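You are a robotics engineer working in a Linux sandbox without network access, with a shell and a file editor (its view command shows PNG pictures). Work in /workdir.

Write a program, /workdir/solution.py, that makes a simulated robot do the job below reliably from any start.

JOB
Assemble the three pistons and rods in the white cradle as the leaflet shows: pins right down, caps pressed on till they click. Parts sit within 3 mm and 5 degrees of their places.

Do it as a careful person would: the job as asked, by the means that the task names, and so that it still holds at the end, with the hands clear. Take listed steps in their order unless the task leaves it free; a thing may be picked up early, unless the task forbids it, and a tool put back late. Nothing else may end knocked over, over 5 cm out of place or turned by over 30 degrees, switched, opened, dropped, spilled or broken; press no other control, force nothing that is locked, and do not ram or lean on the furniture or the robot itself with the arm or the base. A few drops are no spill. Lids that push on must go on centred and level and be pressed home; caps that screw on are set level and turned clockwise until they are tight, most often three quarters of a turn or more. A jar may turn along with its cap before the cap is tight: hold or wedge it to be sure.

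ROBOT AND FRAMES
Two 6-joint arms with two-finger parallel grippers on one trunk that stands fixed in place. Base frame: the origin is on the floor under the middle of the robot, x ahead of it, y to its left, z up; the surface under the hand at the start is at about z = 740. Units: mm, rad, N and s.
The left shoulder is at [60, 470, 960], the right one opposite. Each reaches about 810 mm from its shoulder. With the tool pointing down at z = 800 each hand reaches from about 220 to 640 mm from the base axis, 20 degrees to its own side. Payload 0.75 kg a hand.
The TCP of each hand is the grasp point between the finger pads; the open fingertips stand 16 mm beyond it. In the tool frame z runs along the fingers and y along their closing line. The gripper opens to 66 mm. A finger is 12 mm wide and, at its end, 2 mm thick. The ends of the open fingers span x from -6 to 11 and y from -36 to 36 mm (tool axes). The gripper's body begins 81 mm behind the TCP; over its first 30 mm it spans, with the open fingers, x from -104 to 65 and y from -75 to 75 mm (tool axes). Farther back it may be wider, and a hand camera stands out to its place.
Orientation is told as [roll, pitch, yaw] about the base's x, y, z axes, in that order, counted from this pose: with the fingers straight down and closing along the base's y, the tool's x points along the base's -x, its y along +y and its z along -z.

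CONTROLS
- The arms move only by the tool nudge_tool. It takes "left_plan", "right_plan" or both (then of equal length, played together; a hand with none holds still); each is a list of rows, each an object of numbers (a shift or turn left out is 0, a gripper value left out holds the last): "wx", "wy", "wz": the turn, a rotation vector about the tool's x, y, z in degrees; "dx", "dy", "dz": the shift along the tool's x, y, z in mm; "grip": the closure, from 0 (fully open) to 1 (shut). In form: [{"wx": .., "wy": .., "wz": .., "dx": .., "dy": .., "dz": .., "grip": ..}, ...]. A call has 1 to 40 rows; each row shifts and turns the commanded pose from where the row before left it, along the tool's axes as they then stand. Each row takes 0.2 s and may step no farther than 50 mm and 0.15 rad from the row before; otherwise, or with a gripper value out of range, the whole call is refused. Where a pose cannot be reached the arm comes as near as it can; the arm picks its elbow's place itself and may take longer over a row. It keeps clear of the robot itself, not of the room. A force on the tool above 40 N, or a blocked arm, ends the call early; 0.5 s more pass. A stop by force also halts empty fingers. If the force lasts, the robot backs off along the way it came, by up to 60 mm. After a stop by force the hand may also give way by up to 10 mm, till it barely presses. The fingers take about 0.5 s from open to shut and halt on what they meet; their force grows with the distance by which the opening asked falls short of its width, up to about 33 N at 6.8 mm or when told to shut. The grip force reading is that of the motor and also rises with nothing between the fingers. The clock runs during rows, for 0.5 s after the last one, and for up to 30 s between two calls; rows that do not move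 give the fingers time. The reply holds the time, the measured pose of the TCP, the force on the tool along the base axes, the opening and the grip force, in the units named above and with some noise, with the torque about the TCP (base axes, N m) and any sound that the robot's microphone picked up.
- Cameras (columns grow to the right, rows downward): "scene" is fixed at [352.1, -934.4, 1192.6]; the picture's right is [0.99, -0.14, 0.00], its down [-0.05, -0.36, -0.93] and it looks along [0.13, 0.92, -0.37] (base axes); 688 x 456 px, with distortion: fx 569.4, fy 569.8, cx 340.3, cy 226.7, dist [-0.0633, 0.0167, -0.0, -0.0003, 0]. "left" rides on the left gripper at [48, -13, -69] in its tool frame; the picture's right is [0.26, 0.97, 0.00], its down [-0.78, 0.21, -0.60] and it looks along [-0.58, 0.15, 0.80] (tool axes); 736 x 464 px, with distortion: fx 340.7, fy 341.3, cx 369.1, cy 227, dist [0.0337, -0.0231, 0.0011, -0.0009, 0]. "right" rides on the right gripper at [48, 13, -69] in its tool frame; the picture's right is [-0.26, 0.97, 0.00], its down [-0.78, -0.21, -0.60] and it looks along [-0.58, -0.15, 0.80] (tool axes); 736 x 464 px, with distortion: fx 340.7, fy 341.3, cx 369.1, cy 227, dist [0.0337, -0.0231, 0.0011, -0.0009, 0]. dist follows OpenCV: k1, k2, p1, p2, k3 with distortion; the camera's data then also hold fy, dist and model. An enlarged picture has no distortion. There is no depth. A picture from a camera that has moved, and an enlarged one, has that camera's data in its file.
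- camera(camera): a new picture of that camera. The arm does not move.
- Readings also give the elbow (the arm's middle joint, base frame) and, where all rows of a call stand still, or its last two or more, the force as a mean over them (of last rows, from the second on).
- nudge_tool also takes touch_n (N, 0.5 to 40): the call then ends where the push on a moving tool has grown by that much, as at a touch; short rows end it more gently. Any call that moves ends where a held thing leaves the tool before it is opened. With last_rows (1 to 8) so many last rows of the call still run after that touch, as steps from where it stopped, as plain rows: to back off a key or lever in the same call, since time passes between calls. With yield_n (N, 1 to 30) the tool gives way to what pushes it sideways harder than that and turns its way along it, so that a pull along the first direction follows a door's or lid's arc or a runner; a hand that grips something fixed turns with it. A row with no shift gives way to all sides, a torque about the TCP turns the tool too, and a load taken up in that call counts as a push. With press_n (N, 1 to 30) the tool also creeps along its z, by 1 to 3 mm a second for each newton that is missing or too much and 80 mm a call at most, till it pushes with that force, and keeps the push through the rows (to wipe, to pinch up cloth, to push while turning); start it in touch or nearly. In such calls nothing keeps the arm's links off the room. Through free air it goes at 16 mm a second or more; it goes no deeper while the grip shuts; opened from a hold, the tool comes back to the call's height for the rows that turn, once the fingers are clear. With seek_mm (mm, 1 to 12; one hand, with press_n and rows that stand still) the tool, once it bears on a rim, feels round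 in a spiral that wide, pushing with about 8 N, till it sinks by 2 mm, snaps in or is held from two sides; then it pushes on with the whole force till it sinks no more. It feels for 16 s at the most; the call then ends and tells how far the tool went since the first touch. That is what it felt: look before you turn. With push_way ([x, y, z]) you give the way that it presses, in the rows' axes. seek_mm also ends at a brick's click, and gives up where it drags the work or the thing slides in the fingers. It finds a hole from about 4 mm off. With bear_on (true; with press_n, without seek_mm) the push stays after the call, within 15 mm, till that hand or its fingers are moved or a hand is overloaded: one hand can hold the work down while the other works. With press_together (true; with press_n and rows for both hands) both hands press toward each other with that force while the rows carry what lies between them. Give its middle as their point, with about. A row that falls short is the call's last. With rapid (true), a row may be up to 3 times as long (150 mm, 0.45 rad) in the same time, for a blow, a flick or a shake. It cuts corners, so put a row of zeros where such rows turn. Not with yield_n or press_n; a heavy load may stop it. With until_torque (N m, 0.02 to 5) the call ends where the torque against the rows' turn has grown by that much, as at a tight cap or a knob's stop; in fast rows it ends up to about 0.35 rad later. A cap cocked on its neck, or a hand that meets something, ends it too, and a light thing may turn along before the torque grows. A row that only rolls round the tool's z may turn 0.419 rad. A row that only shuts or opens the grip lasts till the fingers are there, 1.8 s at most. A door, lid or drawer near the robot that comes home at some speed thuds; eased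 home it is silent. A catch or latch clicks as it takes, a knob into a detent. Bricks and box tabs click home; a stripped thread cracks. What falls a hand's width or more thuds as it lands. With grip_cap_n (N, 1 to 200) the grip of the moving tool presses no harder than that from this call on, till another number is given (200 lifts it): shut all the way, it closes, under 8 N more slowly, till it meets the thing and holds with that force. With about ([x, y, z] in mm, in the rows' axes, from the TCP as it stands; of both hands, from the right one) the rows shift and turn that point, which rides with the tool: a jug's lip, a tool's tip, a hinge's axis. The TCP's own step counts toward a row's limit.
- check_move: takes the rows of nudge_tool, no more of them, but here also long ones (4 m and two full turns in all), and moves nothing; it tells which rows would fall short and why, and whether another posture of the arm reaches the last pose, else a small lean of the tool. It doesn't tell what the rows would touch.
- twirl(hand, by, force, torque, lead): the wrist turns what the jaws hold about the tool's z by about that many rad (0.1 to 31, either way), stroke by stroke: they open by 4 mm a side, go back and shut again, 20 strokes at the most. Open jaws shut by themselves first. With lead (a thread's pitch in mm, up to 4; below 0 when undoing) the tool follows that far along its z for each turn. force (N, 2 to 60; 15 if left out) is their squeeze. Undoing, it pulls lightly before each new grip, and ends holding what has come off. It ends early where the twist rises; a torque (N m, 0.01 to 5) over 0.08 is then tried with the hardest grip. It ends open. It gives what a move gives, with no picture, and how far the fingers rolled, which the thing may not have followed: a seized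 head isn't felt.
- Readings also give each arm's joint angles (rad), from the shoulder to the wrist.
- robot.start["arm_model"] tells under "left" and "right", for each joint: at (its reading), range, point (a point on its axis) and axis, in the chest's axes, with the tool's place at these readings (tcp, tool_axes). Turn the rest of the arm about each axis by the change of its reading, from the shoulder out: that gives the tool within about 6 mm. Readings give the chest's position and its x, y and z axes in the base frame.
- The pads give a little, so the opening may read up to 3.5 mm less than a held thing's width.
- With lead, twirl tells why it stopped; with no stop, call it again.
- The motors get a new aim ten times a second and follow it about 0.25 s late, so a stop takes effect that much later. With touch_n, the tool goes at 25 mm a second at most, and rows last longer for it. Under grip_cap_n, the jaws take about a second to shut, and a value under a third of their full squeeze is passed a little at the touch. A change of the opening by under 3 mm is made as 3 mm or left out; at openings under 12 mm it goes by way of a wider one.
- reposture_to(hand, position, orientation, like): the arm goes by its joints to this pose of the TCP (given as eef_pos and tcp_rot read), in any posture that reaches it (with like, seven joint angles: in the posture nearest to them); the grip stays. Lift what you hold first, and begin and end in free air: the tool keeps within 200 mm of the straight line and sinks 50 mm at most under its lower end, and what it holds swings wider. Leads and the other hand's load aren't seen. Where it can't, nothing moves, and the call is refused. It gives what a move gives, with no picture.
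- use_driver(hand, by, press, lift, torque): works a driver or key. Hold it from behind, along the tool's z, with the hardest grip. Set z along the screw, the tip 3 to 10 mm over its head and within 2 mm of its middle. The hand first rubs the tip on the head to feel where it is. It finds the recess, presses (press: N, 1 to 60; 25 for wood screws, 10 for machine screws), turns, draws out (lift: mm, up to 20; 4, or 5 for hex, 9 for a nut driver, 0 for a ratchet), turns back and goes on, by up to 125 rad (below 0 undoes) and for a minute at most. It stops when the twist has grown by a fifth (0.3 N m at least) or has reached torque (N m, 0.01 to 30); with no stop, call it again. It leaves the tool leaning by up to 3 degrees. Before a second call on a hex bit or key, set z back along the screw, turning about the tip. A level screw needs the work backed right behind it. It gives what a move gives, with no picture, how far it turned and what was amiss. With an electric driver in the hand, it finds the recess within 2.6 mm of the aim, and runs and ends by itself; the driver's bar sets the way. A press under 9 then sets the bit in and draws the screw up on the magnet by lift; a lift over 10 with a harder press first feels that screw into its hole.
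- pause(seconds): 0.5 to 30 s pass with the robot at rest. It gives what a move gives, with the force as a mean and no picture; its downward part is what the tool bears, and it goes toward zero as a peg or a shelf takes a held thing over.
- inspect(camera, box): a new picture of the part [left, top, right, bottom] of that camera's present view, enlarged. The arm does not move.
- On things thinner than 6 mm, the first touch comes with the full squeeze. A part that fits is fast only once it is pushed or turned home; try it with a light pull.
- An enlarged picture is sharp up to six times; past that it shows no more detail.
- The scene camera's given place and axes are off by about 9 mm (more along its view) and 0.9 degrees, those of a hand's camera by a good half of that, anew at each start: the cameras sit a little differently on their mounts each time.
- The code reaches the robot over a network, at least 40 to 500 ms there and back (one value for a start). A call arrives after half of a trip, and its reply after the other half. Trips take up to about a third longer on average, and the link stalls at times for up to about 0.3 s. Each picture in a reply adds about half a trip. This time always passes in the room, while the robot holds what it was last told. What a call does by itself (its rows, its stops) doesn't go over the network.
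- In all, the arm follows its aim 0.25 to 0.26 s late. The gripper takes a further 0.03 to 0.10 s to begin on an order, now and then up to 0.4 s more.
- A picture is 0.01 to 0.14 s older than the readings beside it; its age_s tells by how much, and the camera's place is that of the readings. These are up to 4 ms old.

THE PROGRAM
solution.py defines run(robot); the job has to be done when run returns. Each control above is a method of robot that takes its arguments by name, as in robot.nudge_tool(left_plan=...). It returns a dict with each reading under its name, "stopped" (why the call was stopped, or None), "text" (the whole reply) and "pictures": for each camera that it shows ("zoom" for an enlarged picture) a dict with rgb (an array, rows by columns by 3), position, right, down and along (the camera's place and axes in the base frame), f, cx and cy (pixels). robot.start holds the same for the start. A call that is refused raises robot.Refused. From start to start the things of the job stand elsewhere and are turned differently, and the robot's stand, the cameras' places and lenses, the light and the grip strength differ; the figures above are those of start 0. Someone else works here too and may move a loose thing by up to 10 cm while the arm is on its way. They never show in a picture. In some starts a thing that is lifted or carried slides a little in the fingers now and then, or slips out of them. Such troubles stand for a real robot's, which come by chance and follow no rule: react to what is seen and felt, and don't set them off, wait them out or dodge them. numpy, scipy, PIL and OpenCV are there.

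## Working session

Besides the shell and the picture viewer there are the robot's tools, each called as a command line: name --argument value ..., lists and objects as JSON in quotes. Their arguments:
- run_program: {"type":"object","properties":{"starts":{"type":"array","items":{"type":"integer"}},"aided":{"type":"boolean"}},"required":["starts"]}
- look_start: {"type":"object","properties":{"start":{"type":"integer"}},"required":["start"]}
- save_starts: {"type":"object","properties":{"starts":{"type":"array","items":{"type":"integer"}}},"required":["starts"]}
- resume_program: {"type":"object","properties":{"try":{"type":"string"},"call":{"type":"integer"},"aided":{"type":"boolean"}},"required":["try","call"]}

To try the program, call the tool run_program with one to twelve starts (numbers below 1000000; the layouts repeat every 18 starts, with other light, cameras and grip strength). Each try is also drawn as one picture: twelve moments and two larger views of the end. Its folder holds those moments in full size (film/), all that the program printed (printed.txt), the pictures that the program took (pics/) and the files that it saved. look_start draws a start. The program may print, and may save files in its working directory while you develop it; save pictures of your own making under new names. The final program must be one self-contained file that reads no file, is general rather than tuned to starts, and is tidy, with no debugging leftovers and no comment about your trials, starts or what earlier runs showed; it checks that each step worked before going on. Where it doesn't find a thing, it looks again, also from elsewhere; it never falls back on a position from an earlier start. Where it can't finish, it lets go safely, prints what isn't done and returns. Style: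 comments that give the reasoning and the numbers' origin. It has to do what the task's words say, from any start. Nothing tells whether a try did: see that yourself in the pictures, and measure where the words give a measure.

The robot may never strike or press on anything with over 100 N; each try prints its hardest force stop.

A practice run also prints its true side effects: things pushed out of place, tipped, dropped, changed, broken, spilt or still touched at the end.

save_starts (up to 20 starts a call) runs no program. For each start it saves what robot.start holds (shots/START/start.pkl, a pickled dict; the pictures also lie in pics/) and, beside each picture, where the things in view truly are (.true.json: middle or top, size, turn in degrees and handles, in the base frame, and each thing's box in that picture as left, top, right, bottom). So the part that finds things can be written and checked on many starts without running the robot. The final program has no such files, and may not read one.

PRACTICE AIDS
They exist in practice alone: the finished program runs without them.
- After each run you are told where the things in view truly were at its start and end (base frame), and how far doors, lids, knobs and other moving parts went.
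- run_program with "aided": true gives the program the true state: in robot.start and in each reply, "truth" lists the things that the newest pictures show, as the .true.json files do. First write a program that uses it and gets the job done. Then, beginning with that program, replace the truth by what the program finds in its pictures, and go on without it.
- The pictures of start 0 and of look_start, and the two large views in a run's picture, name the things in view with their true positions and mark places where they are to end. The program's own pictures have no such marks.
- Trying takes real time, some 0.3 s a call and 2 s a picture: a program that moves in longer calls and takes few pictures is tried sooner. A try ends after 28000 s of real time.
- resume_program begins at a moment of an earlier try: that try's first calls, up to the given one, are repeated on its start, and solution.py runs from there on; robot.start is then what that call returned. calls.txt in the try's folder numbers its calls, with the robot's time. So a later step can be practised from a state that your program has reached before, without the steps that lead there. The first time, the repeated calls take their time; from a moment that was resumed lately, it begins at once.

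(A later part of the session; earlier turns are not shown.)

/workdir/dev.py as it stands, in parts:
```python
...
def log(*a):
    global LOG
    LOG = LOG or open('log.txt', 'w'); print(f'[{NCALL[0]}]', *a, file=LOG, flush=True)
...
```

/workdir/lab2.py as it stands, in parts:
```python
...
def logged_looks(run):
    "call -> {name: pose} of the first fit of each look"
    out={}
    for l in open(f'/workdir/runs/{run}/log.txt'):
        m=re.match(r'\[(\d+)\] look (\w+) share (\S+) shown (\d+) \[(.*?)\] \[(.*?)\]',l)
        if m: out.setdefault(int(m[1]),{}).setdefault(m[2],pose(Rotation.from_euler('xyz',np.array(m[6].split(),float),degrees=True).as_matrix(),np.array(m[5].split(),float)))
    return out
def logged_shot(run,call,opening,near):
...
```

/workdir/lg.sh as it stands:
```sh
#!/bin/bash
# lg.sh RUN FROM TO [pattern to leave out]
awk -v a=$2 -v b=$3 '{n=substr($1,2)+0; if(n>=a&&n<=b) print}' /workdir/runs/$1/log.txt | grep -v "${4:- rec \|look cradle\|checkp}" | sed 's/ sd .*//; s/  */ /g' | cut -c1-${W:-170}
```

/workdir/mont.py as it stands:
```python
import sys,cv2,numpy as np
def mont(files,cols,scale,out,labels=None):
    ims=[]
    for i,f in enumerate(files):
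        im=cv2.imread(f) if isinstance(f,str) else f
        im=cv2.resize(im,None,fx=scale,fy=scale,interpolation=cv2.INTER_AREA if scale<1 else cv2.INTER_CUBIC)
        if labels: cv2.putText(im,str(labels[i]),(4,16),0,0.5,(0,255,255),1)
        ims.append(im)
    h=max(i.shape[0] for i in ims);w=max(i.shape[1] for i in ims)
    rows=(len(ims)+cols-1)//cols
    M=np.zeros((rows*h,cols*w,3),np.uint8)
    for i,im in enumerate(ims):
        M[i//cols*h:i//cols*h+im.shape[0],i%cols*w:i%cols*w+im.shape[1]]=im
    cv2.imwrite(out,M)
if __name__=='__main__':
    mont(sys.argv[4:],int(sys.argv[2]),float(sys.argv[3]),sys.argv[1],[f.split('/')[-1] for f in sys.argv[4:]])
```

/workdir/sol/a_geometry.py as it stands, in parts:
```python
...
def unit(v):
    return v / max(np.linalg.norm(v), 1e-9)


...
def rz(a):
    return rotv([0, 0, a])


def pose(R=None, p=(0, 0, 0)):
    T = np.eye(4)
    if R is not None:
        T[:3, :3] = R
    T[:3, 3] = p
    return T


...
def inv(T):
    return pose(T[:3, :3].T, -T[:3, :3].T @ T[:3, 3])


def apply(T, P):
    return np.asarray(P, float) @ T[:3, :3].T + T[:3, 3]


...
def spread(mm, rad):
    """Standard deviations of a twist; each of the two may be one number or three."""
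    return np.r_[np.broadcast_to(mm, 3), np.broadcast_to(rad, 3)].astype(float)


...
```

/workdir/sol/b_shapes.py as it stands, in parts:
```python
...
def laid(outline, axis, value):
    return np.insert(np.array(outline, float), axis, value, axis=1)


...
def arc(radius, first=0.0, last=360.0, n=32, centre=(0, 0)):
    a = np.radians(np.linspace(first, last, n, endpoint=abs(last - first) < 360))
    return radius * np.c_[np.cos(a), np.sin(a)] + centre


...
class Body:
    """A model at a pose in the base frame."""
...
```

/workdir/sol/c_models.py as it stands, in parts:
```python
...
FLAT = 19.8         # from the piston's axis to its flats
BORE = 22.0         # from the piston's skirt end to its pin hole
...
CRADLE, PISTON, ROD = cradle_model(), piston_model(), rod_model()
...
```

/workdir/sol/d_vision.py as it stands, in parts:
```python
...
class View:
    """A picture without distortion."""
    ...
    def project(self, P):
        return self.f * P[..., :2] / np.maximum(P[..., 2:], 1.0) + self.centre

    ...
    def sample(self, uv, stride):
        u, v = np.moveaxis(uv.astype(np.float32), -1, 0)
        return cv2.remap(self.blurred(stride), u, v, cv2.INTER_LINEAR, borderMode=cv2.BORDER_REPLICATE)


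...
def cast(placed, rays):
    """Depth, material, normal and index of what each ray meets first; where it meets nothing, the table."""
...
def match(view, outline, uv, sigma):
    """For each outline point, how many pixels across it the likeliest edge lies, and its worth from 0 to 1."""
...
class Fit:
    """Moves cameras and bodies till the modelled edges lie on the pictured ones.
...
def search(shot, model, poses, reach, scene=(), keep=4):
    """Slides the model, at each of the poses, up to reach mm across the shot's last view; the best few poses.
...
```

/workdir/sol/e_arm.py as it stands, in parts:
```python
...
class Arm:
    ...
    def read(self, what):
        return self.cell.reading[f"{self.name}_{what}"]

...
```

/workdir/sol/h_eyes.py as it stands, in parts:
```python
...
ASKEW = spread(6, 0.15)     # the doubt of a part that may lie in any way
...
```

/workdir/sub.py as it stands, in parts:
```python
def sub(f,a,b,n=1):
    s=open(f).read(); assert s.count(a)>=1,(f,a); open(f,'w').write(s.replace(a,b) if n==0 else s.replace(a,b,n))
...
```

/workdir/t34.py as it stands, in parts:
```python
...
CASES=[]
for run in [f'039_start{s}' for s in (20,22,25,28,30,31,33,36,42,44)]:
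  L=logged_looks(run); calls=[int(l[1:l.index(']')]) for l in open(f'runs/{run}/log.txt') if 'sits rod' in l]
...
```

View /workdir/viz/m.png

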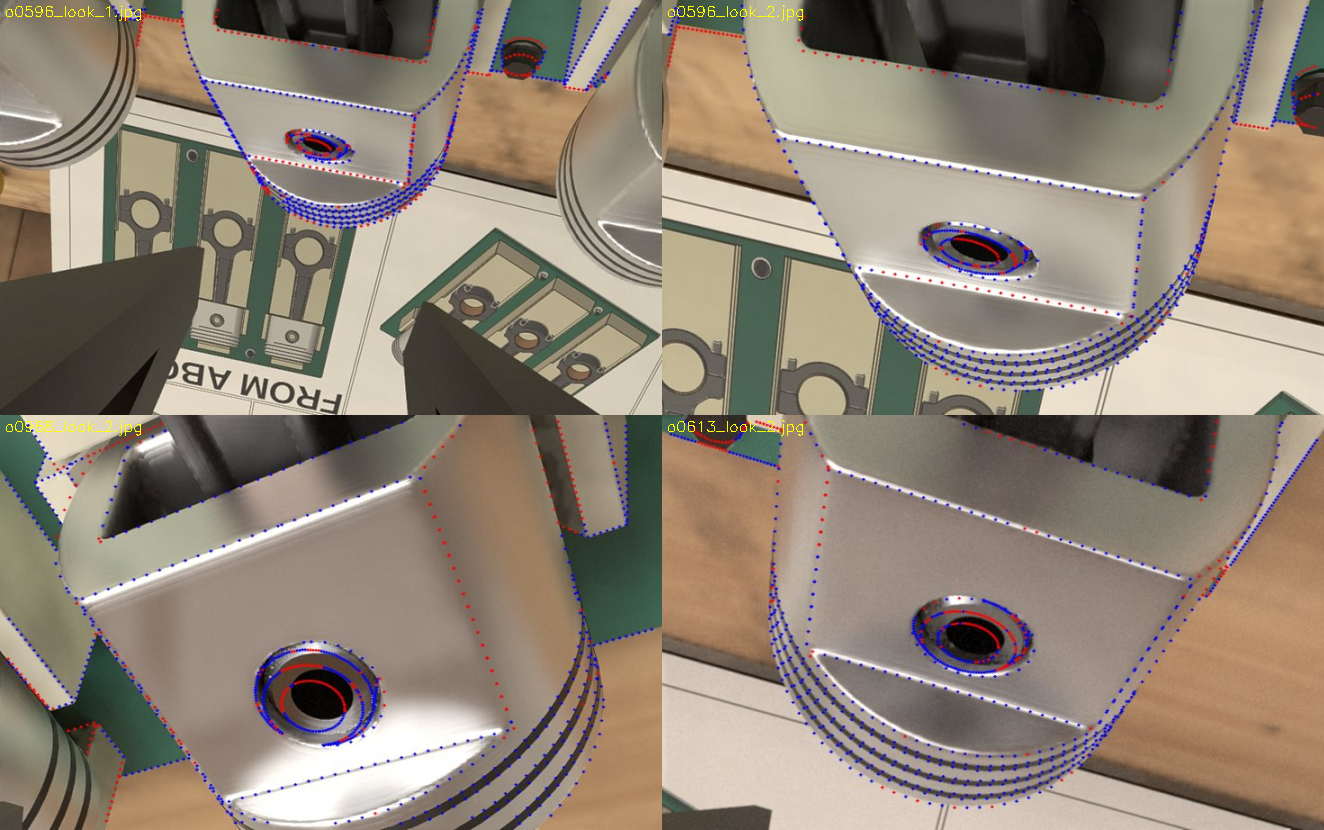

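```bash
cd /workdir && for f in runs/*/log.txt; do grep -B60 "TEXT.*held thing left" $f | grep "plan \|shut\|hold\|TEXT.*held" | sed 's/  */ /g' | cut -c1-62 | tr '\n' '|' | sed "s#^#$f #; s/\[[0-9]*\] plan/\n   &/g"; [ -n "$(grep -l 'held thing left' $f)" ] && echo; done 2>/dev/null | cut -c1-330; grep -h "hold \[" -B3 runs/039_start{30,42,44}/log.txt | grep "look" | grep -v cradle | sed 's/ sd .*//' | awk -F'moved' '{l=$2; gsub(/[\[\]]/," ",l); split(l,a," "); if (a[1]^2+a[2]^2+a[3]^2>9 || a[4]^2+a[5]^2+a[6]^2>30) print substr($1,1,32), $2}' | sed 's/  */ /g'
```

```text
runs/034_start11/log.txt 
   [376] plan rod -1 1.02 right x 42 z -2 lean 15 roll 0 [-83.7 -|[384] shut 18.7 [ 0.01 0.48 -0.22 0.15 -0.22 0.02]|[386] hold [41. 1.5 13.7] [179.4 14.6 179.3]|[388] hold [40.6 1.5 14.2] [178.9 14.8 179.2]|
   [412] plan rod 0 0.62 right x 42 z -2 lean 20 roll 0 [-137.2 0|[420] shut 18.7 [-1.08 0.37 -0.05 0.12 -0.08 0.23]|[421] TEXT ['stopped in row 8 (right hand): the held thing lef|
runs/035_start11/log.txt [380] hold [ 33.3 1.8 -10.9] [ 1. 29.5 0.6]|[382] hold [ 33.2 1.8 -10.8] [ 1.1 29.6 0.7]|
   [407] plan pin 1 1.01 left x 4 z 10 lean 60 roll 0 [22.9 89.5 |[417] shut 13.7 [ 0.27 -0.32 1.37 0.19 0.61 0.41]|[419] hold [-5.7 0.1 21.8] [ 179.2 60.1 -179.8]|[420] TEXT ['stopped in row 15 (left hand): the held thing lef|
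runs/035_start25/log.txt 
   [393] plan rod -1 1.02 right x 42 z 2 lean165 roll 0 [-82. -90|[400] shut 19.2 [ 0.52 -1.05 -1.17 0.22 -0.34 0.08]|[402] hold [ 32.8 -0.3 -16.4] [-2. 20.2 0.1]|[403] TEXT ['stopped in row 5 (right hand): the held thing lef|
runs/035_start33/log.txt 
   [807] plan cap 0 1.08 right x -7 z -2 lean150 roll 0 [-80.7 -0|[815] shut 54.0 [ 0.62 -1.08 -0.29 0.05 -0.25 0.16]|[818] hold [-20.2 0.9 -17.3] [ 2.1 31.2 -3.3]|[819] TEXT ['stopped in row 5 (right hand): the held thing lef|
runs/035_start35/log.txt 
   [67] plan piston 0 0.53 left x 41 z -1 lean 36 roll 0 spun [-1|[73] shut 57.0 [ 1.04 0.43 -0.6 -0.02 -0.43 -0.05]|[75] hold [28.8 0.2 11.2] [179.9 -35.5 0.1]|[78] hold [28.6 0.3 11.6] [178.3 -34.9 0.9]|
   [87] plan piston 0 0.77 right x 17 z 0 lean 40 roll -7 spun [ |[98] shut 56.8 [ 0.87 -0.21 -0.03 -0.28 -0.66 0.03]|[100] hold [ 3.5 -1.7 10.2] [-170.4 -39.6 -6.1]|[103] hold [ 3.5 -1.6 10.1] [-170.4 -39.9 -6.3]|
   [116] plan piston 1 0.56 left x 15 z 3 lean 44 roll 0 spun [ 0|[127] shut 57.0 [ 1.68 0.62 0.37 -0.19 0.12 -0.28]|[128] TEXT ['stopped in row 8 (left hand): the held thing left|
runs/039_start30/log.txt 
   [65] plan piston 0 0.39 left x 41 z -3 lean 24 roll 0 spun [-1|[73] shut 57.5 [ 0.1 0.57 0.89 0.08 -0.08 0.16]|[75] hold [30.6 -0.2 7.7] [-178.8 -23.9 -0.5]|[78] hold [30.5 -0.2 7.5] [-179.1 -23.7 -0.4]|
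   [90] plan piston 0 0.58 left x 17 z 0 lean 41 roll 15 spun [-2|[98] shut 57.1 [ 0.46 0.81 -0.18 -0.11 -0.42 0.11]|[99] TEXT ['stopped in row 7 (left hand): the held thing left |
   [110] plan piston 0 0.21 left x 50 z -5 lean-12 roll 15 spun [|[121] shut 57.1 [-3.41 -0.64 -0.18 0.08 -0.38 -0.17]|[122] TEXT ['stopped in row 8 (left hand): the held thing left|
   [482] plan rod -1 1.0 right x 42 z 2 lean155 roll 0 [-82.4 -90|
   [489] plan rod -1 0.32 right x 43 z -1 lean 55 roll 0 [-82.4 -|[503] shut 19.1 [-5.11 0.51 -0.81 0.49 -0.75 0.33]|[504] TEXT ['stopped in row 8 (right hand): the held thing lef|
runs/039_start42/log.txt [551] hold [33.9 -0.5 16.3] [178.6 56.4 178.7]|
   [560] plan pin 1 1.08 left x 4 z 9 lean 45 roll 0 [23. 89.3 56|[568] shut 13.6 [-0.71 -0.31 -0.76 0.18 -0.09 -0.16]|[569] TEXT ['stopped in row 6 (left hand): the held thing left|
runs/039_start44/log.txt 
   [487] plan pin -1 0.71 left x -3 z 9 lean-35 roll 0 [-150.5 0.|[494] shut 13.4 [ 0.31 0.06 -0.19 0.01 -0.1 0.24]|[496] hold [10.1 -0. 19. ] [ 178.8 -38. -179. ]|[499] hold [10.2 -0.1 20.4] [ 180. -34.9 -179.6]|
   [516] plan pin -1 1.07 right x -3 z 9 lean-40 roll 0 [ 23.7 -9|[529] shut 13.7 [ 1.1 -0.45 0.66 0.28 -0.09 -0.22]|[530] TEXT ['stopped in row 7 (right hand): the held thing lef|
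[311] look rod share 0.53 shown [ -0.41 3.32 8.78 -13.8 8.83 -1.65]
[311] look rod share 0.72 shown [ 0.25 -0.77 -3.51 3.94 -1.66 -0.49]
[313] look rod share 0.46 shown [ 1.79 -0.91 -10.13 -11.47 -9. 1.03]
[313] look rod share 0.45 shown [ 0.94 0.37 18.8 -0.99 20.19 0.02]
[233] look rod share 0.25 shown [ 2.98 -0.95 -4.77 -20.21 -11.96 -0.41]
[235] look rod share 0.23 shown [ -1.81 -2.23 -0.33 0. 1.51 -11.49]
[354] look rod share 0.46 shown [-0.58 -0.41 -1.72 -2.64 -5.61 2.21]
[354] look rod share 0.39 shown [ 2.74 0.17 -2.24 -1.25 -0.89 11.63]
[418] look rod share 0.17 shown [ 2.75 -2.07 -29.2 13.34 -20.97 -13.25]
[418] look rod share 0.20 shown [ 1.4 2.82 -25.5 -0.55 -11.76 2.3 ]
[420] look rod share 0.24 shown [ 2.5 12.77 0.21 -10.85 6.67 2.08]
[420] look rod share 0.15 shown [ 1.68 -2.62 -24.35 11.02 -21.64 -11.46]
[470] look rod share 0.28 shown [ 3.16 -1.34 -26.61 0.89 -22.72 -0.46]
[508] look rod share 0.27 shown [ -3. -5.23 1.48 -0.31 3.43 -11.12]
[551] look rod share 0.21 shown [ 3.44 -15.21 -24.13 9.86 -22.41 11.63]
[764] look cap share 0.62 shown [ 2.92 -0.74 -4.86 0.26 3.93 -3. ]
[277] look rod share 0.23 shown [ 2.04 -1.55 -5.06 -19.61 -9.65 -0.33]
[429] look rod share 0.59 shown [-0.32 -4.96 17.59 12.4 18.37 2.33]
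```

```bash
cd /workdir && W=150 ./lg.sh 039_start28 396 403 "look cradle\|checkp\|look piston\| rec " | tail -9; W=150 ./lg.sh 039_start42 519 526 "look cradle\|checkp\|look piston\| rec " | tail -9;  W=170 ./lg.sh 039_start36 92 111 "look cradle\|checkp\|creep\| rec "; W=170 ./lg.sh 039_start44 145 166 "look cradle\|checkp\|creep\| rec "
```

```text
[396] plan rod 0 0.69 right x 43 z 1 lean130 roll 0 [-83.3 -0.6 36.4] [0. 0. 0.]
[399] look rod share 0.81 shown 588 [526.5 8.5 778.1] [-179.8 -0.8 7.4] moved [ 0.59 -0.12 0.19 0.1 -0.28 0.05]
[401] creep [ 1.15 -0.86 -2.63] 0 [ 2.38 0.7 -8. ] -4 [-0.66 0.46 -1.98] [ -3. -4. -12. -10. 4. 9.]
[402] creep [-0. -0. -3.43] 0 [ 1.4 0.72 -7.77] -8 [-1.22 1.26 -5.17] [ -2. 2. -15. -5. 5. 13.]
[403] creep [-0. 0. -3.76] 0 [ 0.82 0.18 -7.43] -7 [-2.01 1.41 -8.59] [ -3. 6. -15. -0. 4. 9.]
[403] at grasp [ 0.82 0.18 -7.43] [ 5.16 0.15 -5.31 0.37 0.27 -0.2 ]
[403] TROUBLE the fingers did not get round the rod
[403] sits rod 0 [ 0.67 2.27 1.14 0.2 -0.64 1.28]
[403] plan rod 0 0.65 right x 43 z -1 lean 55 roll 0 [-83.3 -0.6 36.4] [0. 0. 0.]
[522] look rod share 0.83 shown 1107 [517.6 8. 777.2] [179.9 -0.7 6.9] moved [-1.26 -0.05 0.01 -0.14 -0.02 -0.04]
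[524] creep [ 1.29 -0.99 -2.52] 0 [ 2.64 1.49 -7.01] 5 [ 0.05 0.76 -1.76] [ -4. -5. -14. -10. -3. 1.]
[525] creep [ 0. 0. -3.23] 0 [ 1.4 0.81 -7.13] 7 [-1.22 1.37 -5.11] [ -4. -5. -4. -13. -9. 9.]
[526] creep [-0. 0. -3.9] 0 [ 0.53 0.3 -7. ] 2 [-2.14 1.78 -8.88] [-4. 1. -6. -9. -8. 14.]
[526] at grasp [ 0.53 0.3 -7. ] [ 5.04 0.22 -4.86 -0.06 0.11 0.07]
[526] TROUBLE the fingers did not get round the rod
[526] sits rod 0 [-11.11 1.04 0.87 0.04 -0.45 0.56]
[526] plan rod 0 0.6 right x 43 z -1 lean 55 roll 0 [-82.3 0.8 36.4] [0. 0. 0.]
[92] sits piston 0 [-21.02 209.63 -0.38 0.28 0.16 -0.01]
[92] plan piston 0 0.52 left x 15 z 3 lean 44 roll 7 spun [-11.4 -0. 47.9] [0. 0. 0.]
[94] look piston share 0.82 shown 980 [563.3 236.7 778.9] [ 0.6 -0. 6.9] moved [ 1.5 -0.12 1.1 0.31 -0.18 0.32]
[98] at grasp [-0.34 0.58 -0.77] [ 0.7 0.69 -0.31 -0.1 -0.06 -0.2 ]
[99] shut 56.8 [ 0.7 0.7 0.54 -0.14 -0.08 -0.04]
[101] look piston share 0.84 shown 1005 [565.7 235.4 815.3] [2. 2.7 7. ] moved [ 0.82 -0.1 0.47 1.91 2.79 0. ]
[101] hold [ 0.5 1.9 10.8] [166.5 -46. 9.4]
[101] TROUBLE the piston sits too badly in the fingers
[107] lowered [ 0.75 -1.55 2.56 -0.52 -0.62 -0.4 ]
[111] look piston share 0.88 shown 2215 [448.8 10.1 788.7] [ 1.6 -14.4 5.5] moved [-1.9 -0.9 -1.35 1.86 0.89 -0.69]
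[111] sits piston 0 [-159.16 -2.44 10.48 1.48 -14.46 -0.9 ]
[111] plan piston 0 0.71 left x 27 z 0 lean 41 roll 15 spun [-11.4 0. 47.9] [0. 0. 0.]
[145] look piston share 0.77 shown 1889 [620.6 -31.8 778.5] [-0. -0.5 2.5] moved [-0.1 -0.03 -0.09 -0.06 -0.3 0.04]
[145] sits piston 0 [-0.1 -0.03 -0.09 -0.06 -0.3 0.04]
[145] sits piston 1 [-21.01 210.07 1.02 0.34 0.14 0.34]
[145] plan piston 1 0.67 left x 17 z 1 lean 44 roll 0 spun [-11.4 90. 47.9] [0. 0. 0.]
[149] look piston share 0.66 shown 685 [588.2 267.9 779.2] [ 0.2 -0.1 3. ] moved [ 2.44 0.71 0.28 -0.07 -0.13 0.05]
[153] at grasp [ 0.41 0.03 -0.66] [ 0.22 -0. -0.78 -0.05 -0.21 -0.12]
[154] shut 57.1 [ 1.17 0.44 -0.1 -0.08 0.01 -0.08]
[156] look piston share 0.86 shown 818 [589.5 266.9 819.8] [-1.5 4.1 2.9] moved [ 0.56 -0.14 1.48 -1.24 4.58 -0.24]
[156] hold [ 2.6 -0. 8.7] [-178.1 -48.6 -1.1]
[156] TROUBLE the piston sits too badly in the fingers
[162] lowered [ 1.04 -1.22 5.1 -0.37 -0.4 -0.35]
[166] look piston share 0.58 shown 1990 [460. -40.7 792.1] [ 0.8 -14.1 1.2] moved [-2.52 -0.53 0.1 0.88 1.13 -0.99]
[166] look piston share 0.83 shown 2122 [459.4 -41.4 788.8] [ 2.4 -14.7 2.4] moved [-3.93 -1.21 -3. 2.75 0.61 0.18]
[166] sits piston 1 [-161.06 -92.43 10.88 2.38 -14.52 0.14]
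[166] plan piston 1 0.81 left x 35 z -5 lean 48 roll -7 [-11.4 90. 47.9] [0. 0. 0.]
```

```bash
cd /workdir && python3 - <<'E'
import glob,json,collections,re,numpy as np
D=collections.defaultdict(list)
for d in sorted(glob.glob('shots/*')):
    seen={}
    for f in glob.glob(d+'/pics/*.true.json')+glob.glob(d+'/*.true.json'):
        J=json.load(open(f)); J=J if isinstance(J,list) else J.get('things',J)
        for t in J: seen[t['name']]=t
    for n,t in seen.items(): D[re.sub(r'[ _]*\d+$','',n)].append(t)
print(list(D.values())[0][0])
for n,ts in D.items():
    P=np.array([t.get('middle',t.get('top',t.get('centre',[0,0,0]))) for t in ts]); print(n,len(ts),P.min(0),P.max(0),ts[0].get('size'))
E
cat t22.py sim.py sub.py mk.sh
```

```text
{'name': 'piston', 'centre': [593.0, 243.0, 779.0], 'size': [58.0, 52.0, 58.0], 'yaw': -83.0, 'tilt': 0, 'foot_top_z': [750.0, 808.0], 'box': [140, 153, 180, 161]}
piston 18 [586. 165. 779.] [625. 243. 779.] [58.0, 52.0, 58.0]
connecting rod 18 [ 583. -456.  748.] [ 698. -374.  748.] [55.0, 17.0, 138.0]
gudgeon pin 18 [451. 189. 763.] [491. 249. 763.] [15.0, 15.0, 38.0]
big-end cap 18 [ 374. -465.  748.] [ 546. -288.  748.] [55.0, 17.0, 23.0]
from sim import *
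for s in range(18):
    cell=make(s); line='%2d'%s
    for kind,lanes in ((PISTONS,(0,1,-1)),(RODS,(1,-1,0)),(PINS,(1,-1,0)),(CAPS,(1,-1,0)))[:int(os.environ.get("K",4))]:
      ps=sorted([p for p in cell.parts if p.kind is kind],key=lambda p:abs(p.middle[1])); line+=' |'
      for part,lane in zip(ps,lanes):
        line+=' '
        for _ in range(2):
            goals=cell.goals(kind,lane); m,arm,g,goal=cell.plan(part,goals); line+='%s%02d/%s,'%(arm.name[0].upper() if arm else '?',m*100,desc(g[0]).split('lean')[1][:3].strip() if g else '')
            part.pose=goal
            if any(goal is q for q,_ in goals):
                line+="s"*int(kind is PISTONS and (inv(cell.cradle.pose)@goal)[0,3]<-5); break
        part.pose=cell.home(kind,lane); part.lane=lane
    print(line)
import solution as S, pickle, time, numpy as np
from solution import *
L=pickle.load(open('/workdir/layouts.pkl','rb'))
class R: start=pickle.load(open('/workdir/shots/0/start.pkl','rb'))
S.log=lambda *a: None
def make(s):
    cell=restore(Job,R,'/workdir/runs/023_start0/ck_0069_survey.pkl'); o,yaw,T=L[s]
    for a in cell.arms: a.offset=np.zeros(6)
    cell.place_cradle(pose(rz(yaw),(*o,TABLE))); cell.parts=[]; cell.racks=[]
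    for t in T:
        k={'piston':PISTONS,'connecting rod':RODS,'gudgeon pin':PINS,'big-end cap':CAPS}.get(t['name'])
        if k:
            P=pose(rz(np.radians(t['yaw']+90)),t['centre'])@shift(*-k.model.middle); cell.parts.append(Part(k,P))
            if k is PISTONS: cell.racks.append(Body(PISTON_RACK,P))
            if k is PINS: cell.racks.append(Body(PIN_RACK,P))
    return cell
def sub(f,a,b,n=1):
    s=open(f).read(); assert s.count(a)>=1,(f,a); open(f,'w').write(s.replace(a,b) if n==0 else s.replace(a,b,n))
def between(f,a,b,new):
    s=open(f).read(); i=s.index(a); j=s.index(b,i) if b else len(s); open(f,'w').write(s[:i]+new+s[j:])
#!/bin/bash
# mk.sh [extra files]: builds solution.py
cd /workdir; cat sol/[a-y]_*.py "$@" > solution.py; python3 -c "import solution"
```

```bash
cd /workdir && python3 mont.py viz/m.png 2 1.0 runs/039_start42/pics/000_scene.png runs/039_start30/pics/000_scene.png runs/039_start44/pics/000_scene.png runs/039_start33/pics/000_scene.png
```

```text
(no output)
```

View /workdir/viz/m.png

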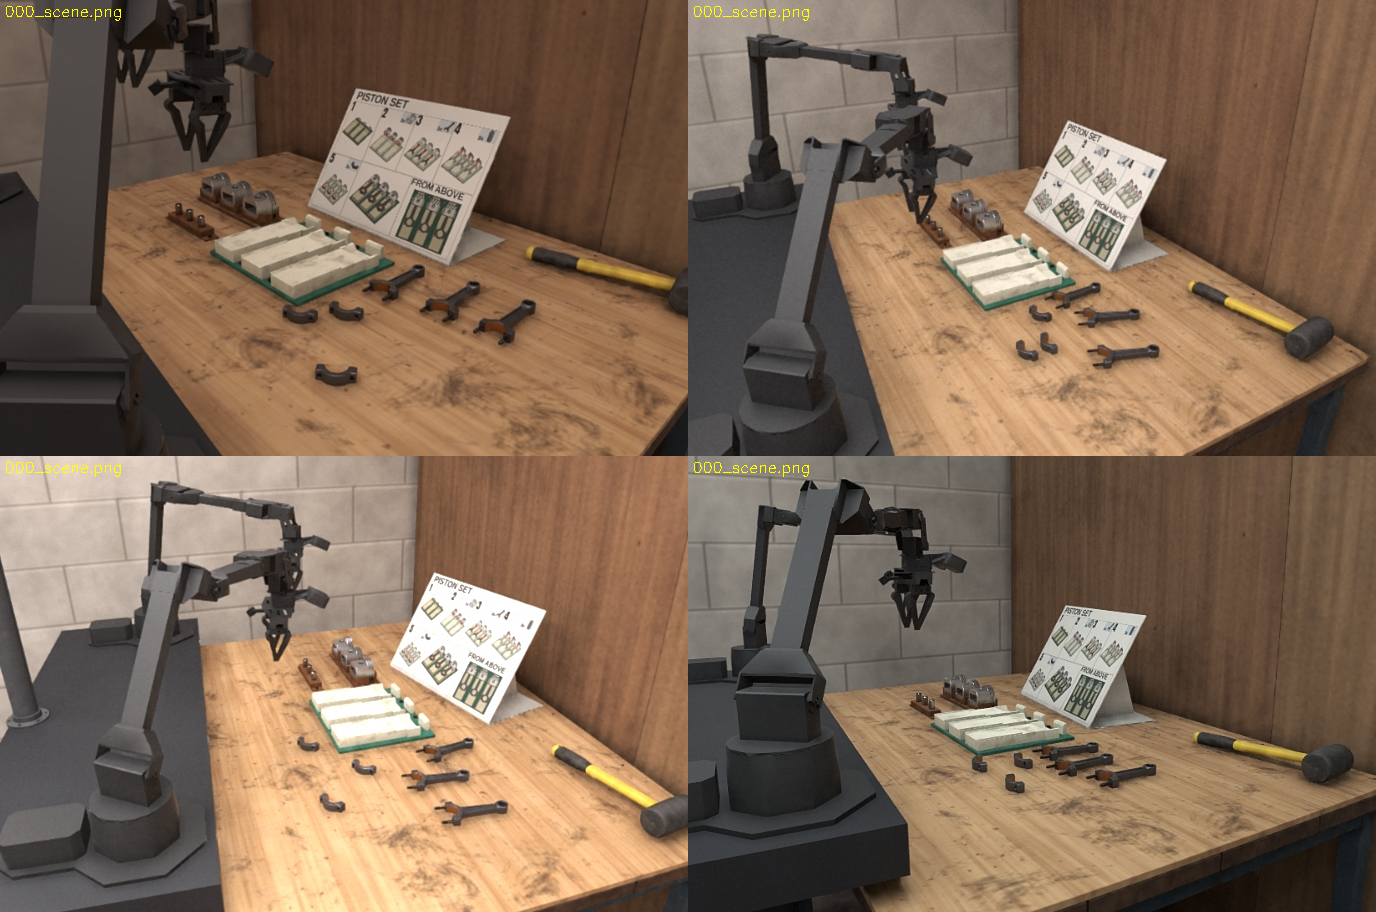

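```bash
cd /workdir && ls runs/039_start30 | grep "^o01[0-8]" | grep -v "look[b-z]" | tr '\n' ' ' | cut -c1-1500; 
```

```text
o0107_rec_piston_40_0.jpg o0107_rec_piston_44_0.jpg o0107_rec_piston_46_0.jpg o0107_rec_piston_49_0.jpg o0107_rec_piston_51_0.jpg o0107_rec_piston_55_0.jpg o0107_rec_piston_62_0.jpg o0110_rec_piston_43_0.jpg o0110_rec_piston_50_0.jpg o0110_rec_piston_51_0.jpg o0110_rec_piston_52_0.jpg o0110_rec_piston_55_0.jpg o0110_rec_piston_60_0.jpg o0110_rec_piston_63_0.jpg o0110_rec_piston_66_0.jpg o0110_rec_piston_67_0.jpg o0110_rec_piston_84_0.jpg o0113_look_0.jpg o0113_look_1.jpg o0127_rec_piston_84_0.jpg o0127_rec_piston_91_0.jpg o0130_look_0.jpg o0136_look_0.jpg o0140_look_0.jpg o0140_look_1.jpg o0158_look_0.jpg o0158_look_1.jpg o0162_look_0.jpg o0162_look_1.jpg o0183_look_0.jpg o0183_look_1.jpg o0186_look_0.jpg 
```

```bash
cd /workdir && R=runs/039_start30; python3 mont.py viz/m.png 3 0.7 $R/o0110_rec_piston_84_0.jpg $R/o0127_rec_piston_91_0.jpg $R/o0130_look_0.jpg $R/o0136_look_0.jpg $R/o0183_look_1.jpg $R/o0186_look_0.jpg
```

```text
(no output)
```

View /workdir/viz/m.png

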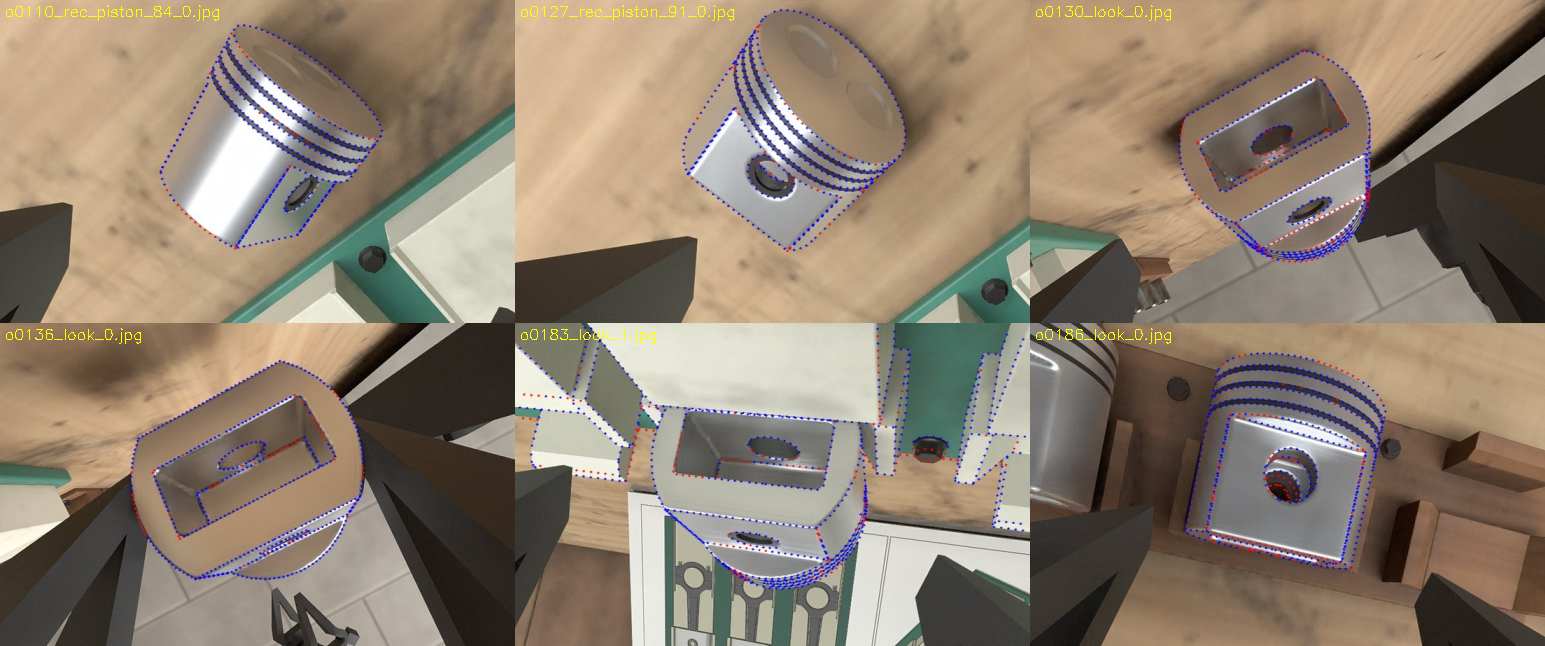

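```bash
cd /workdir && cat > t35.py <<'E'
exec(open('lab2.py').read())
tiles=[];DATA=[]
def crop(shot,T,flip,tag):
    v=shot.views[-1]; L=inv(shot.pose)@T; eye=inv(L)[:3,3]; s=np.sign(eye[2]); c=np.array([BORE,0,s*FLAT]); d=unit(eye-c); ang=np.degrees(np.arccos(abs(d[2])))
    if ang>72: return
    a=np.arctan2(d[1],d[0]); g=(np.indices((100,100)).transpose(1,2,0)-49.5)*0.22
    P=c+np.dstack([g,np.zeros((100,100))])@rz(a).T
    im=np.ascontiguousarray(v.sample(v.project(apply(L,P)),1)[...,::-1].astype(np.uint8))
    cv2.putText(im,'%d%s'%(ang,' F'*flip),(0,10),0,0.4,(0,0,255)); tiles.append((not flip,ang,im)); DATA.append((v.rgb.astype(np.uint8),v.f,v.centre,L,flip,ang))
for s in (20,22,25,28,30,31,33,36,42,44):
    run=f'039_start{s}'; L=logged_looks(run); cs=[c for c in L if 'piston' in L[c] and set(L[c])<={'piston','cradle'}]
    if s==30:
        for l in open(f'runs/{run}/log.txt'):
            m=re.match(r'\[(\d+)\] rec piston .*merit 0.(84|91) \[(.*?)\] \[(.*?)\]',l)
            if m and int(m[1])>100: L[int(m[1])]={'piston':pose(Rotation.from_euler('xyz',np.array(m[4].split(),float),degrees=True).as_matrix(),np.array(m[3].split(),float))}
        cs=[110,113,127,130,140,158,162,183,186]
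    else: cs=cs[::2]
    for c in cs:
        best=(0,)
        for side in (1,-1):
            try:
                shot=logged_shot(run,c,60,side); b=Body(PISTON,L[c]['piston'])
                if not np.isfinite(shot.pose).all(): continue
                b.pose=search(shot,PISTON,[b.pose],12)[0]; f=Fit([shot],{b:ASKEW},[],[b],3.0)
                best=max(best,(f.share[b],shot,b.pose),key=lambda x:x[0])
            except Exception as e: pass
        if best[0]>0.65: crop(best[1],best[2],s==30 and c<185,c)
tiles=[t[2] for t in sorted(tiles,key=lambda t:t[:2])]; tiles+=[tiles[0]*0]*(-len(tiles)%14)
cv2.imwrite('viz/m.png',np.vstack([np.hstack(tiles[i:i+14]) for i in range(0,len(tiles),14)])); pickle.dump(DATA,open('holes.pkl','wb'))
E
time python3 t35.py 2>&1 | tail -3
```

```text
real	0m20.918s
user	0m39.559s
sys	0m0.704s
```

View /workdir/viz/m.png

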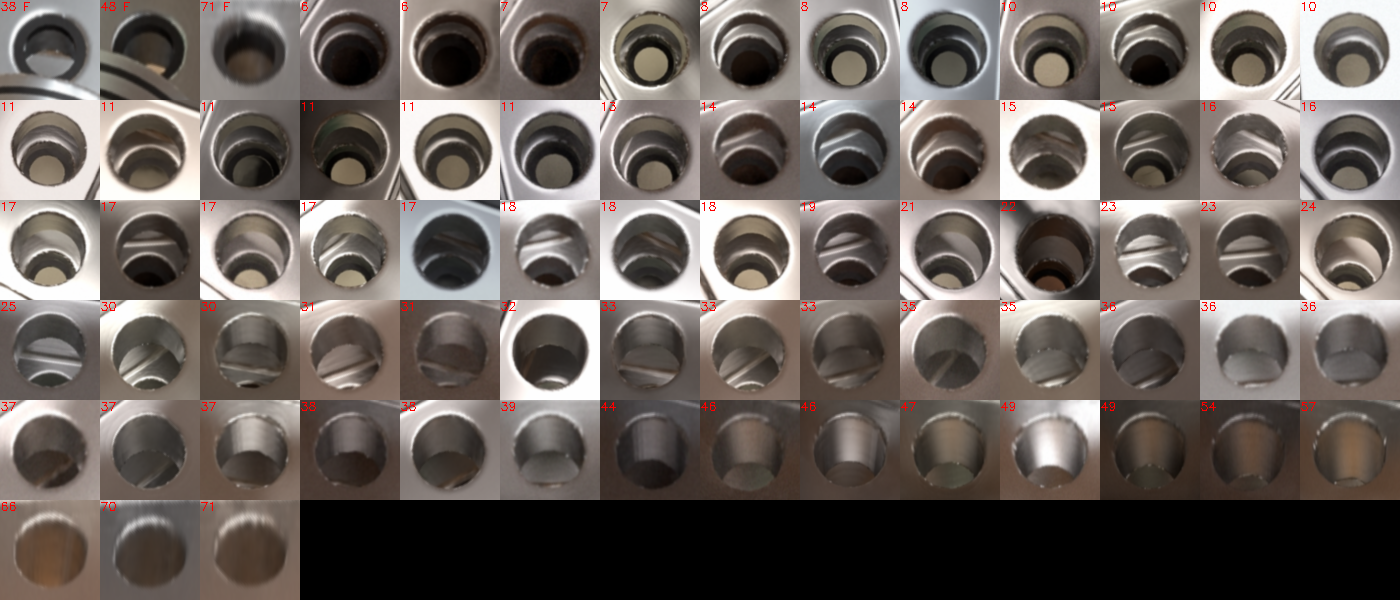

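```bash
cd /workdir && cat > t36.py <<'E'
exec(open('lab2.py').read())
out=[]
for rgb,f,c,L,flip,ang in pickle.load(open('holes.pkl','rb')):
    v=View(dict(rgb=rgb,f=f,cx=c[0],cy=c[1])); s=np.sign(inv(L)[2,3])
    def ring(r,cx=0,cy=0): return apply(L,laid(arc(r,n=36,centre=(BORE+cx,cy)),2,s*(FLAT-0.3)))
    P=ring(8.6); seen=cast([(PISTON,L)],P/P[:,2:])[0]>P[:,2]-3
    def tone(*a): return np.log(v.sample(v.project(ring(*a))[None],1)[0].sum(1)+20)[seen]
    best=max((np.percentile(np.abs(tone(r+.45,x,y)-tone(r-.45,x,y))-np.abs(tone(r+.45,x,y)-tone(r+1.25,x,y)),35),r,x,y) for r in (5.8,6,6.2) for x in(-.3,0,.3) for y in (-.3,0,.3))
    out.append((round(float(best[0]),2),int(ang),int(flip),best[1],round(float(np.std(tone(7))),2)))
print(sorted(out)[::-1][:14]); print([o for o in out if o[2]])
E
python3 t36.py
cat > t37.py <<'E'
exec(open('lab2.py').read())
DATA=[]
for s in (20,22,25,28,31,33,42,44):
    run=f'039_start{s}'; L=logged_looks(run); txt=open(f'runs/{run}/log.txt').read()
    after={int(m[1]):float(m[2].split()[2]) for m in re.finditer(r'\[(\d+)\] sits pin \S+ \[(.*?)\]',txt) if np.abs(np.array(m[2].split()[:2],float)).max()<20}
    for c in [c for c in L if 'pin' in L[c] and 'piston' in L[c]]:
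        best=(0,)
        for side in (1,-1):
            try:
                shot=logged_shot(run,c,34 if c in after else 13,side); b=Body(PISTON,L[c]['piston'])
                b.pose=search(shot,PISTON,[b.pose],8)[0]; f=Fit([shot],{b:spread(3,.02)},[],[b],3.0)
                best=max(best,(f.share[b],shot,b.pose),key=lambda x:x[0])
            except Exception as e: pass
        if best[0]>0.5: DATA.append((s,c,after.get(c),[(v.rgb.astype(np.uint8),v.f,v.centre) for v in best[1].views],inv(best[1].pose)@best[2]))
pickle.dump(DATA,open('pins.pkl','wb')); print(len(DATA))
E
python3 t37.py 2>&1 | tail -1
cat > t38.py <<'E'
exec(open('lab2.py').read())
for s,c,z,views,L in pickle.load(open('pins.pkl','rb')):
    if z is None: continue
    rgb,f,ce=views[1]; v=View(dict(rgb=rgb,f=f,cx=ce[0],cy=ce[1])); eye=inv(L)[:3,3]-(BORE,0,FLAT)
    def tone(r,h,x,y): return np.log(v.sample(v.project(apply(L,laid(arc(r,n=24,centre=(BORE+x,y)),2,FLAT+h)))[None],1)[0].sum(1)+20)
    S=[(np.percentile(tone(5,h,x,y)-tone(3,h,x,y),20)-0.1*np.hypot(x,y),h) for h in np.arange(-4,31,.25) for x,y in [(0,0),*arc(.5,n=6)]]
    b=max(S); o=max(t for t in S if abs(t[1]-b[1])>3)
    print(s,c,'ang %d old %.1f new %.2f score %.2f other %.2f;'%(np.degrees(np.arccos(unit(eye)[2])),z,b[1],b[0],o[0]))
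E
python3 t38.py
```

```text
[(0.58, 38, 1, 6, 0.04), (0.46, 7, 0, 6.2, 0.51), (0.19, 48, 1, 5.8, 0.11), (0.07, 6, 0, 6.2, 0.78), (0.06, 8, 0, 6.2, 0.49), (0.05, 8, 0, 6.2, 0.85), (0.04, 11, 0, 6, 0.39), (0.03, 54, 0, 6.2, 0.18), (0.03, 46, 0, 6, 0.26), (0.03, 11, 0, 5.8, 0.61), (0.03, 10, 0, 6.2, 0.4), (0.02, 18, 0, 5.8, 0.47), (0.02, 14, 0, 5.8, 0.65), (0.02, 11, 0, 6, 0.28)]
[(0.19, 48, 1, 5.8, 0.11), (0.58, 38, 1, 6, 0.04), (-0.04, 71, 1, 6, 0.23)]
70
20 451 ang 66 old 0.2 new -0.50 score 1.15 other 0.11;
20 518 ang 15 old 0.3 new 11.00 score 0.12 other 0.04;
20 583 ang 68 old -0.8 new -0.25 score 1.37 other 0.04;
22 434 ang 63 old 0.1 new -0.25 score 1.39 other 0.02;
22 505 ang 56 old -0.6 new -0.50 score 1.46 other -0.00;
22 592 ang 66 old -0.8 new -0.50 score 1.51 other 0.02;
25 951 ang 32 old 1.2 new 0.25 score 1.92 other 0.22;
25 968 ang 42 old 2.1 new -0.75 score 1.83 other 0.06;
25 996 ang 42 old 1.9 new -0.50 score 1.88 other 0.07;
25 1023 ang 42 old 1.3 new -0.75 score 1.80 other 0.06;
25 1089 ang 53 old -1.2 new -0.75 score 2.15 other 0.02;
25 1154 ang 65 old -0.7 new -0.50 score 1.44 other 0.01;
28 484 ang 56 old 1.1 new -0.75 score 1.77 other 0.05;
28 549 ang 62 old -0.4 new -0.50 score 1.40 other 0.02;
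28 596 ang 67 old 3.4 new -0.50 score 1.74 other 0.01;
28 624 ang 55 old 0.3 new -0.50 score 2.01 other -0.00;
31 493 ang 73 old -0.8 new -0.25 score 1.18 other 0.02;
31 561 ang 19 old 7.8 new 1.00 score 0.63 other 0.50;
31 578 ang 44 old -0.6 new -0.50 score 1.46 other 0.01;
31 645 ang 69 old -0.3 new -0.25 score 1.12 other 0.01;
33 478 ang 30 old -0.2 new 0.25 score 1.23 other 0.83;
33 548 ang 52 old 0.4 new -0.75 score 1.80 other 0.08;
33 611 ang 62 old -0.6 new -0.75 score 1.36 other 0.01;
42 613 ang 55 old 2.9 new -0.25 score 1.68 other 0.07;
42 635 ang 36 old -1.2 new -1.25 score 1.34 other 0.04;
42 707 ang 66 old -1.0 new -0.50 score 1.62 other 0.02;
42 747 ang 68 old -0.8 new -0.50 score 1.39 other 0.06;
44 487 ang 65 old -0.1 new -0.50 score 1.18 other 0.03;
```

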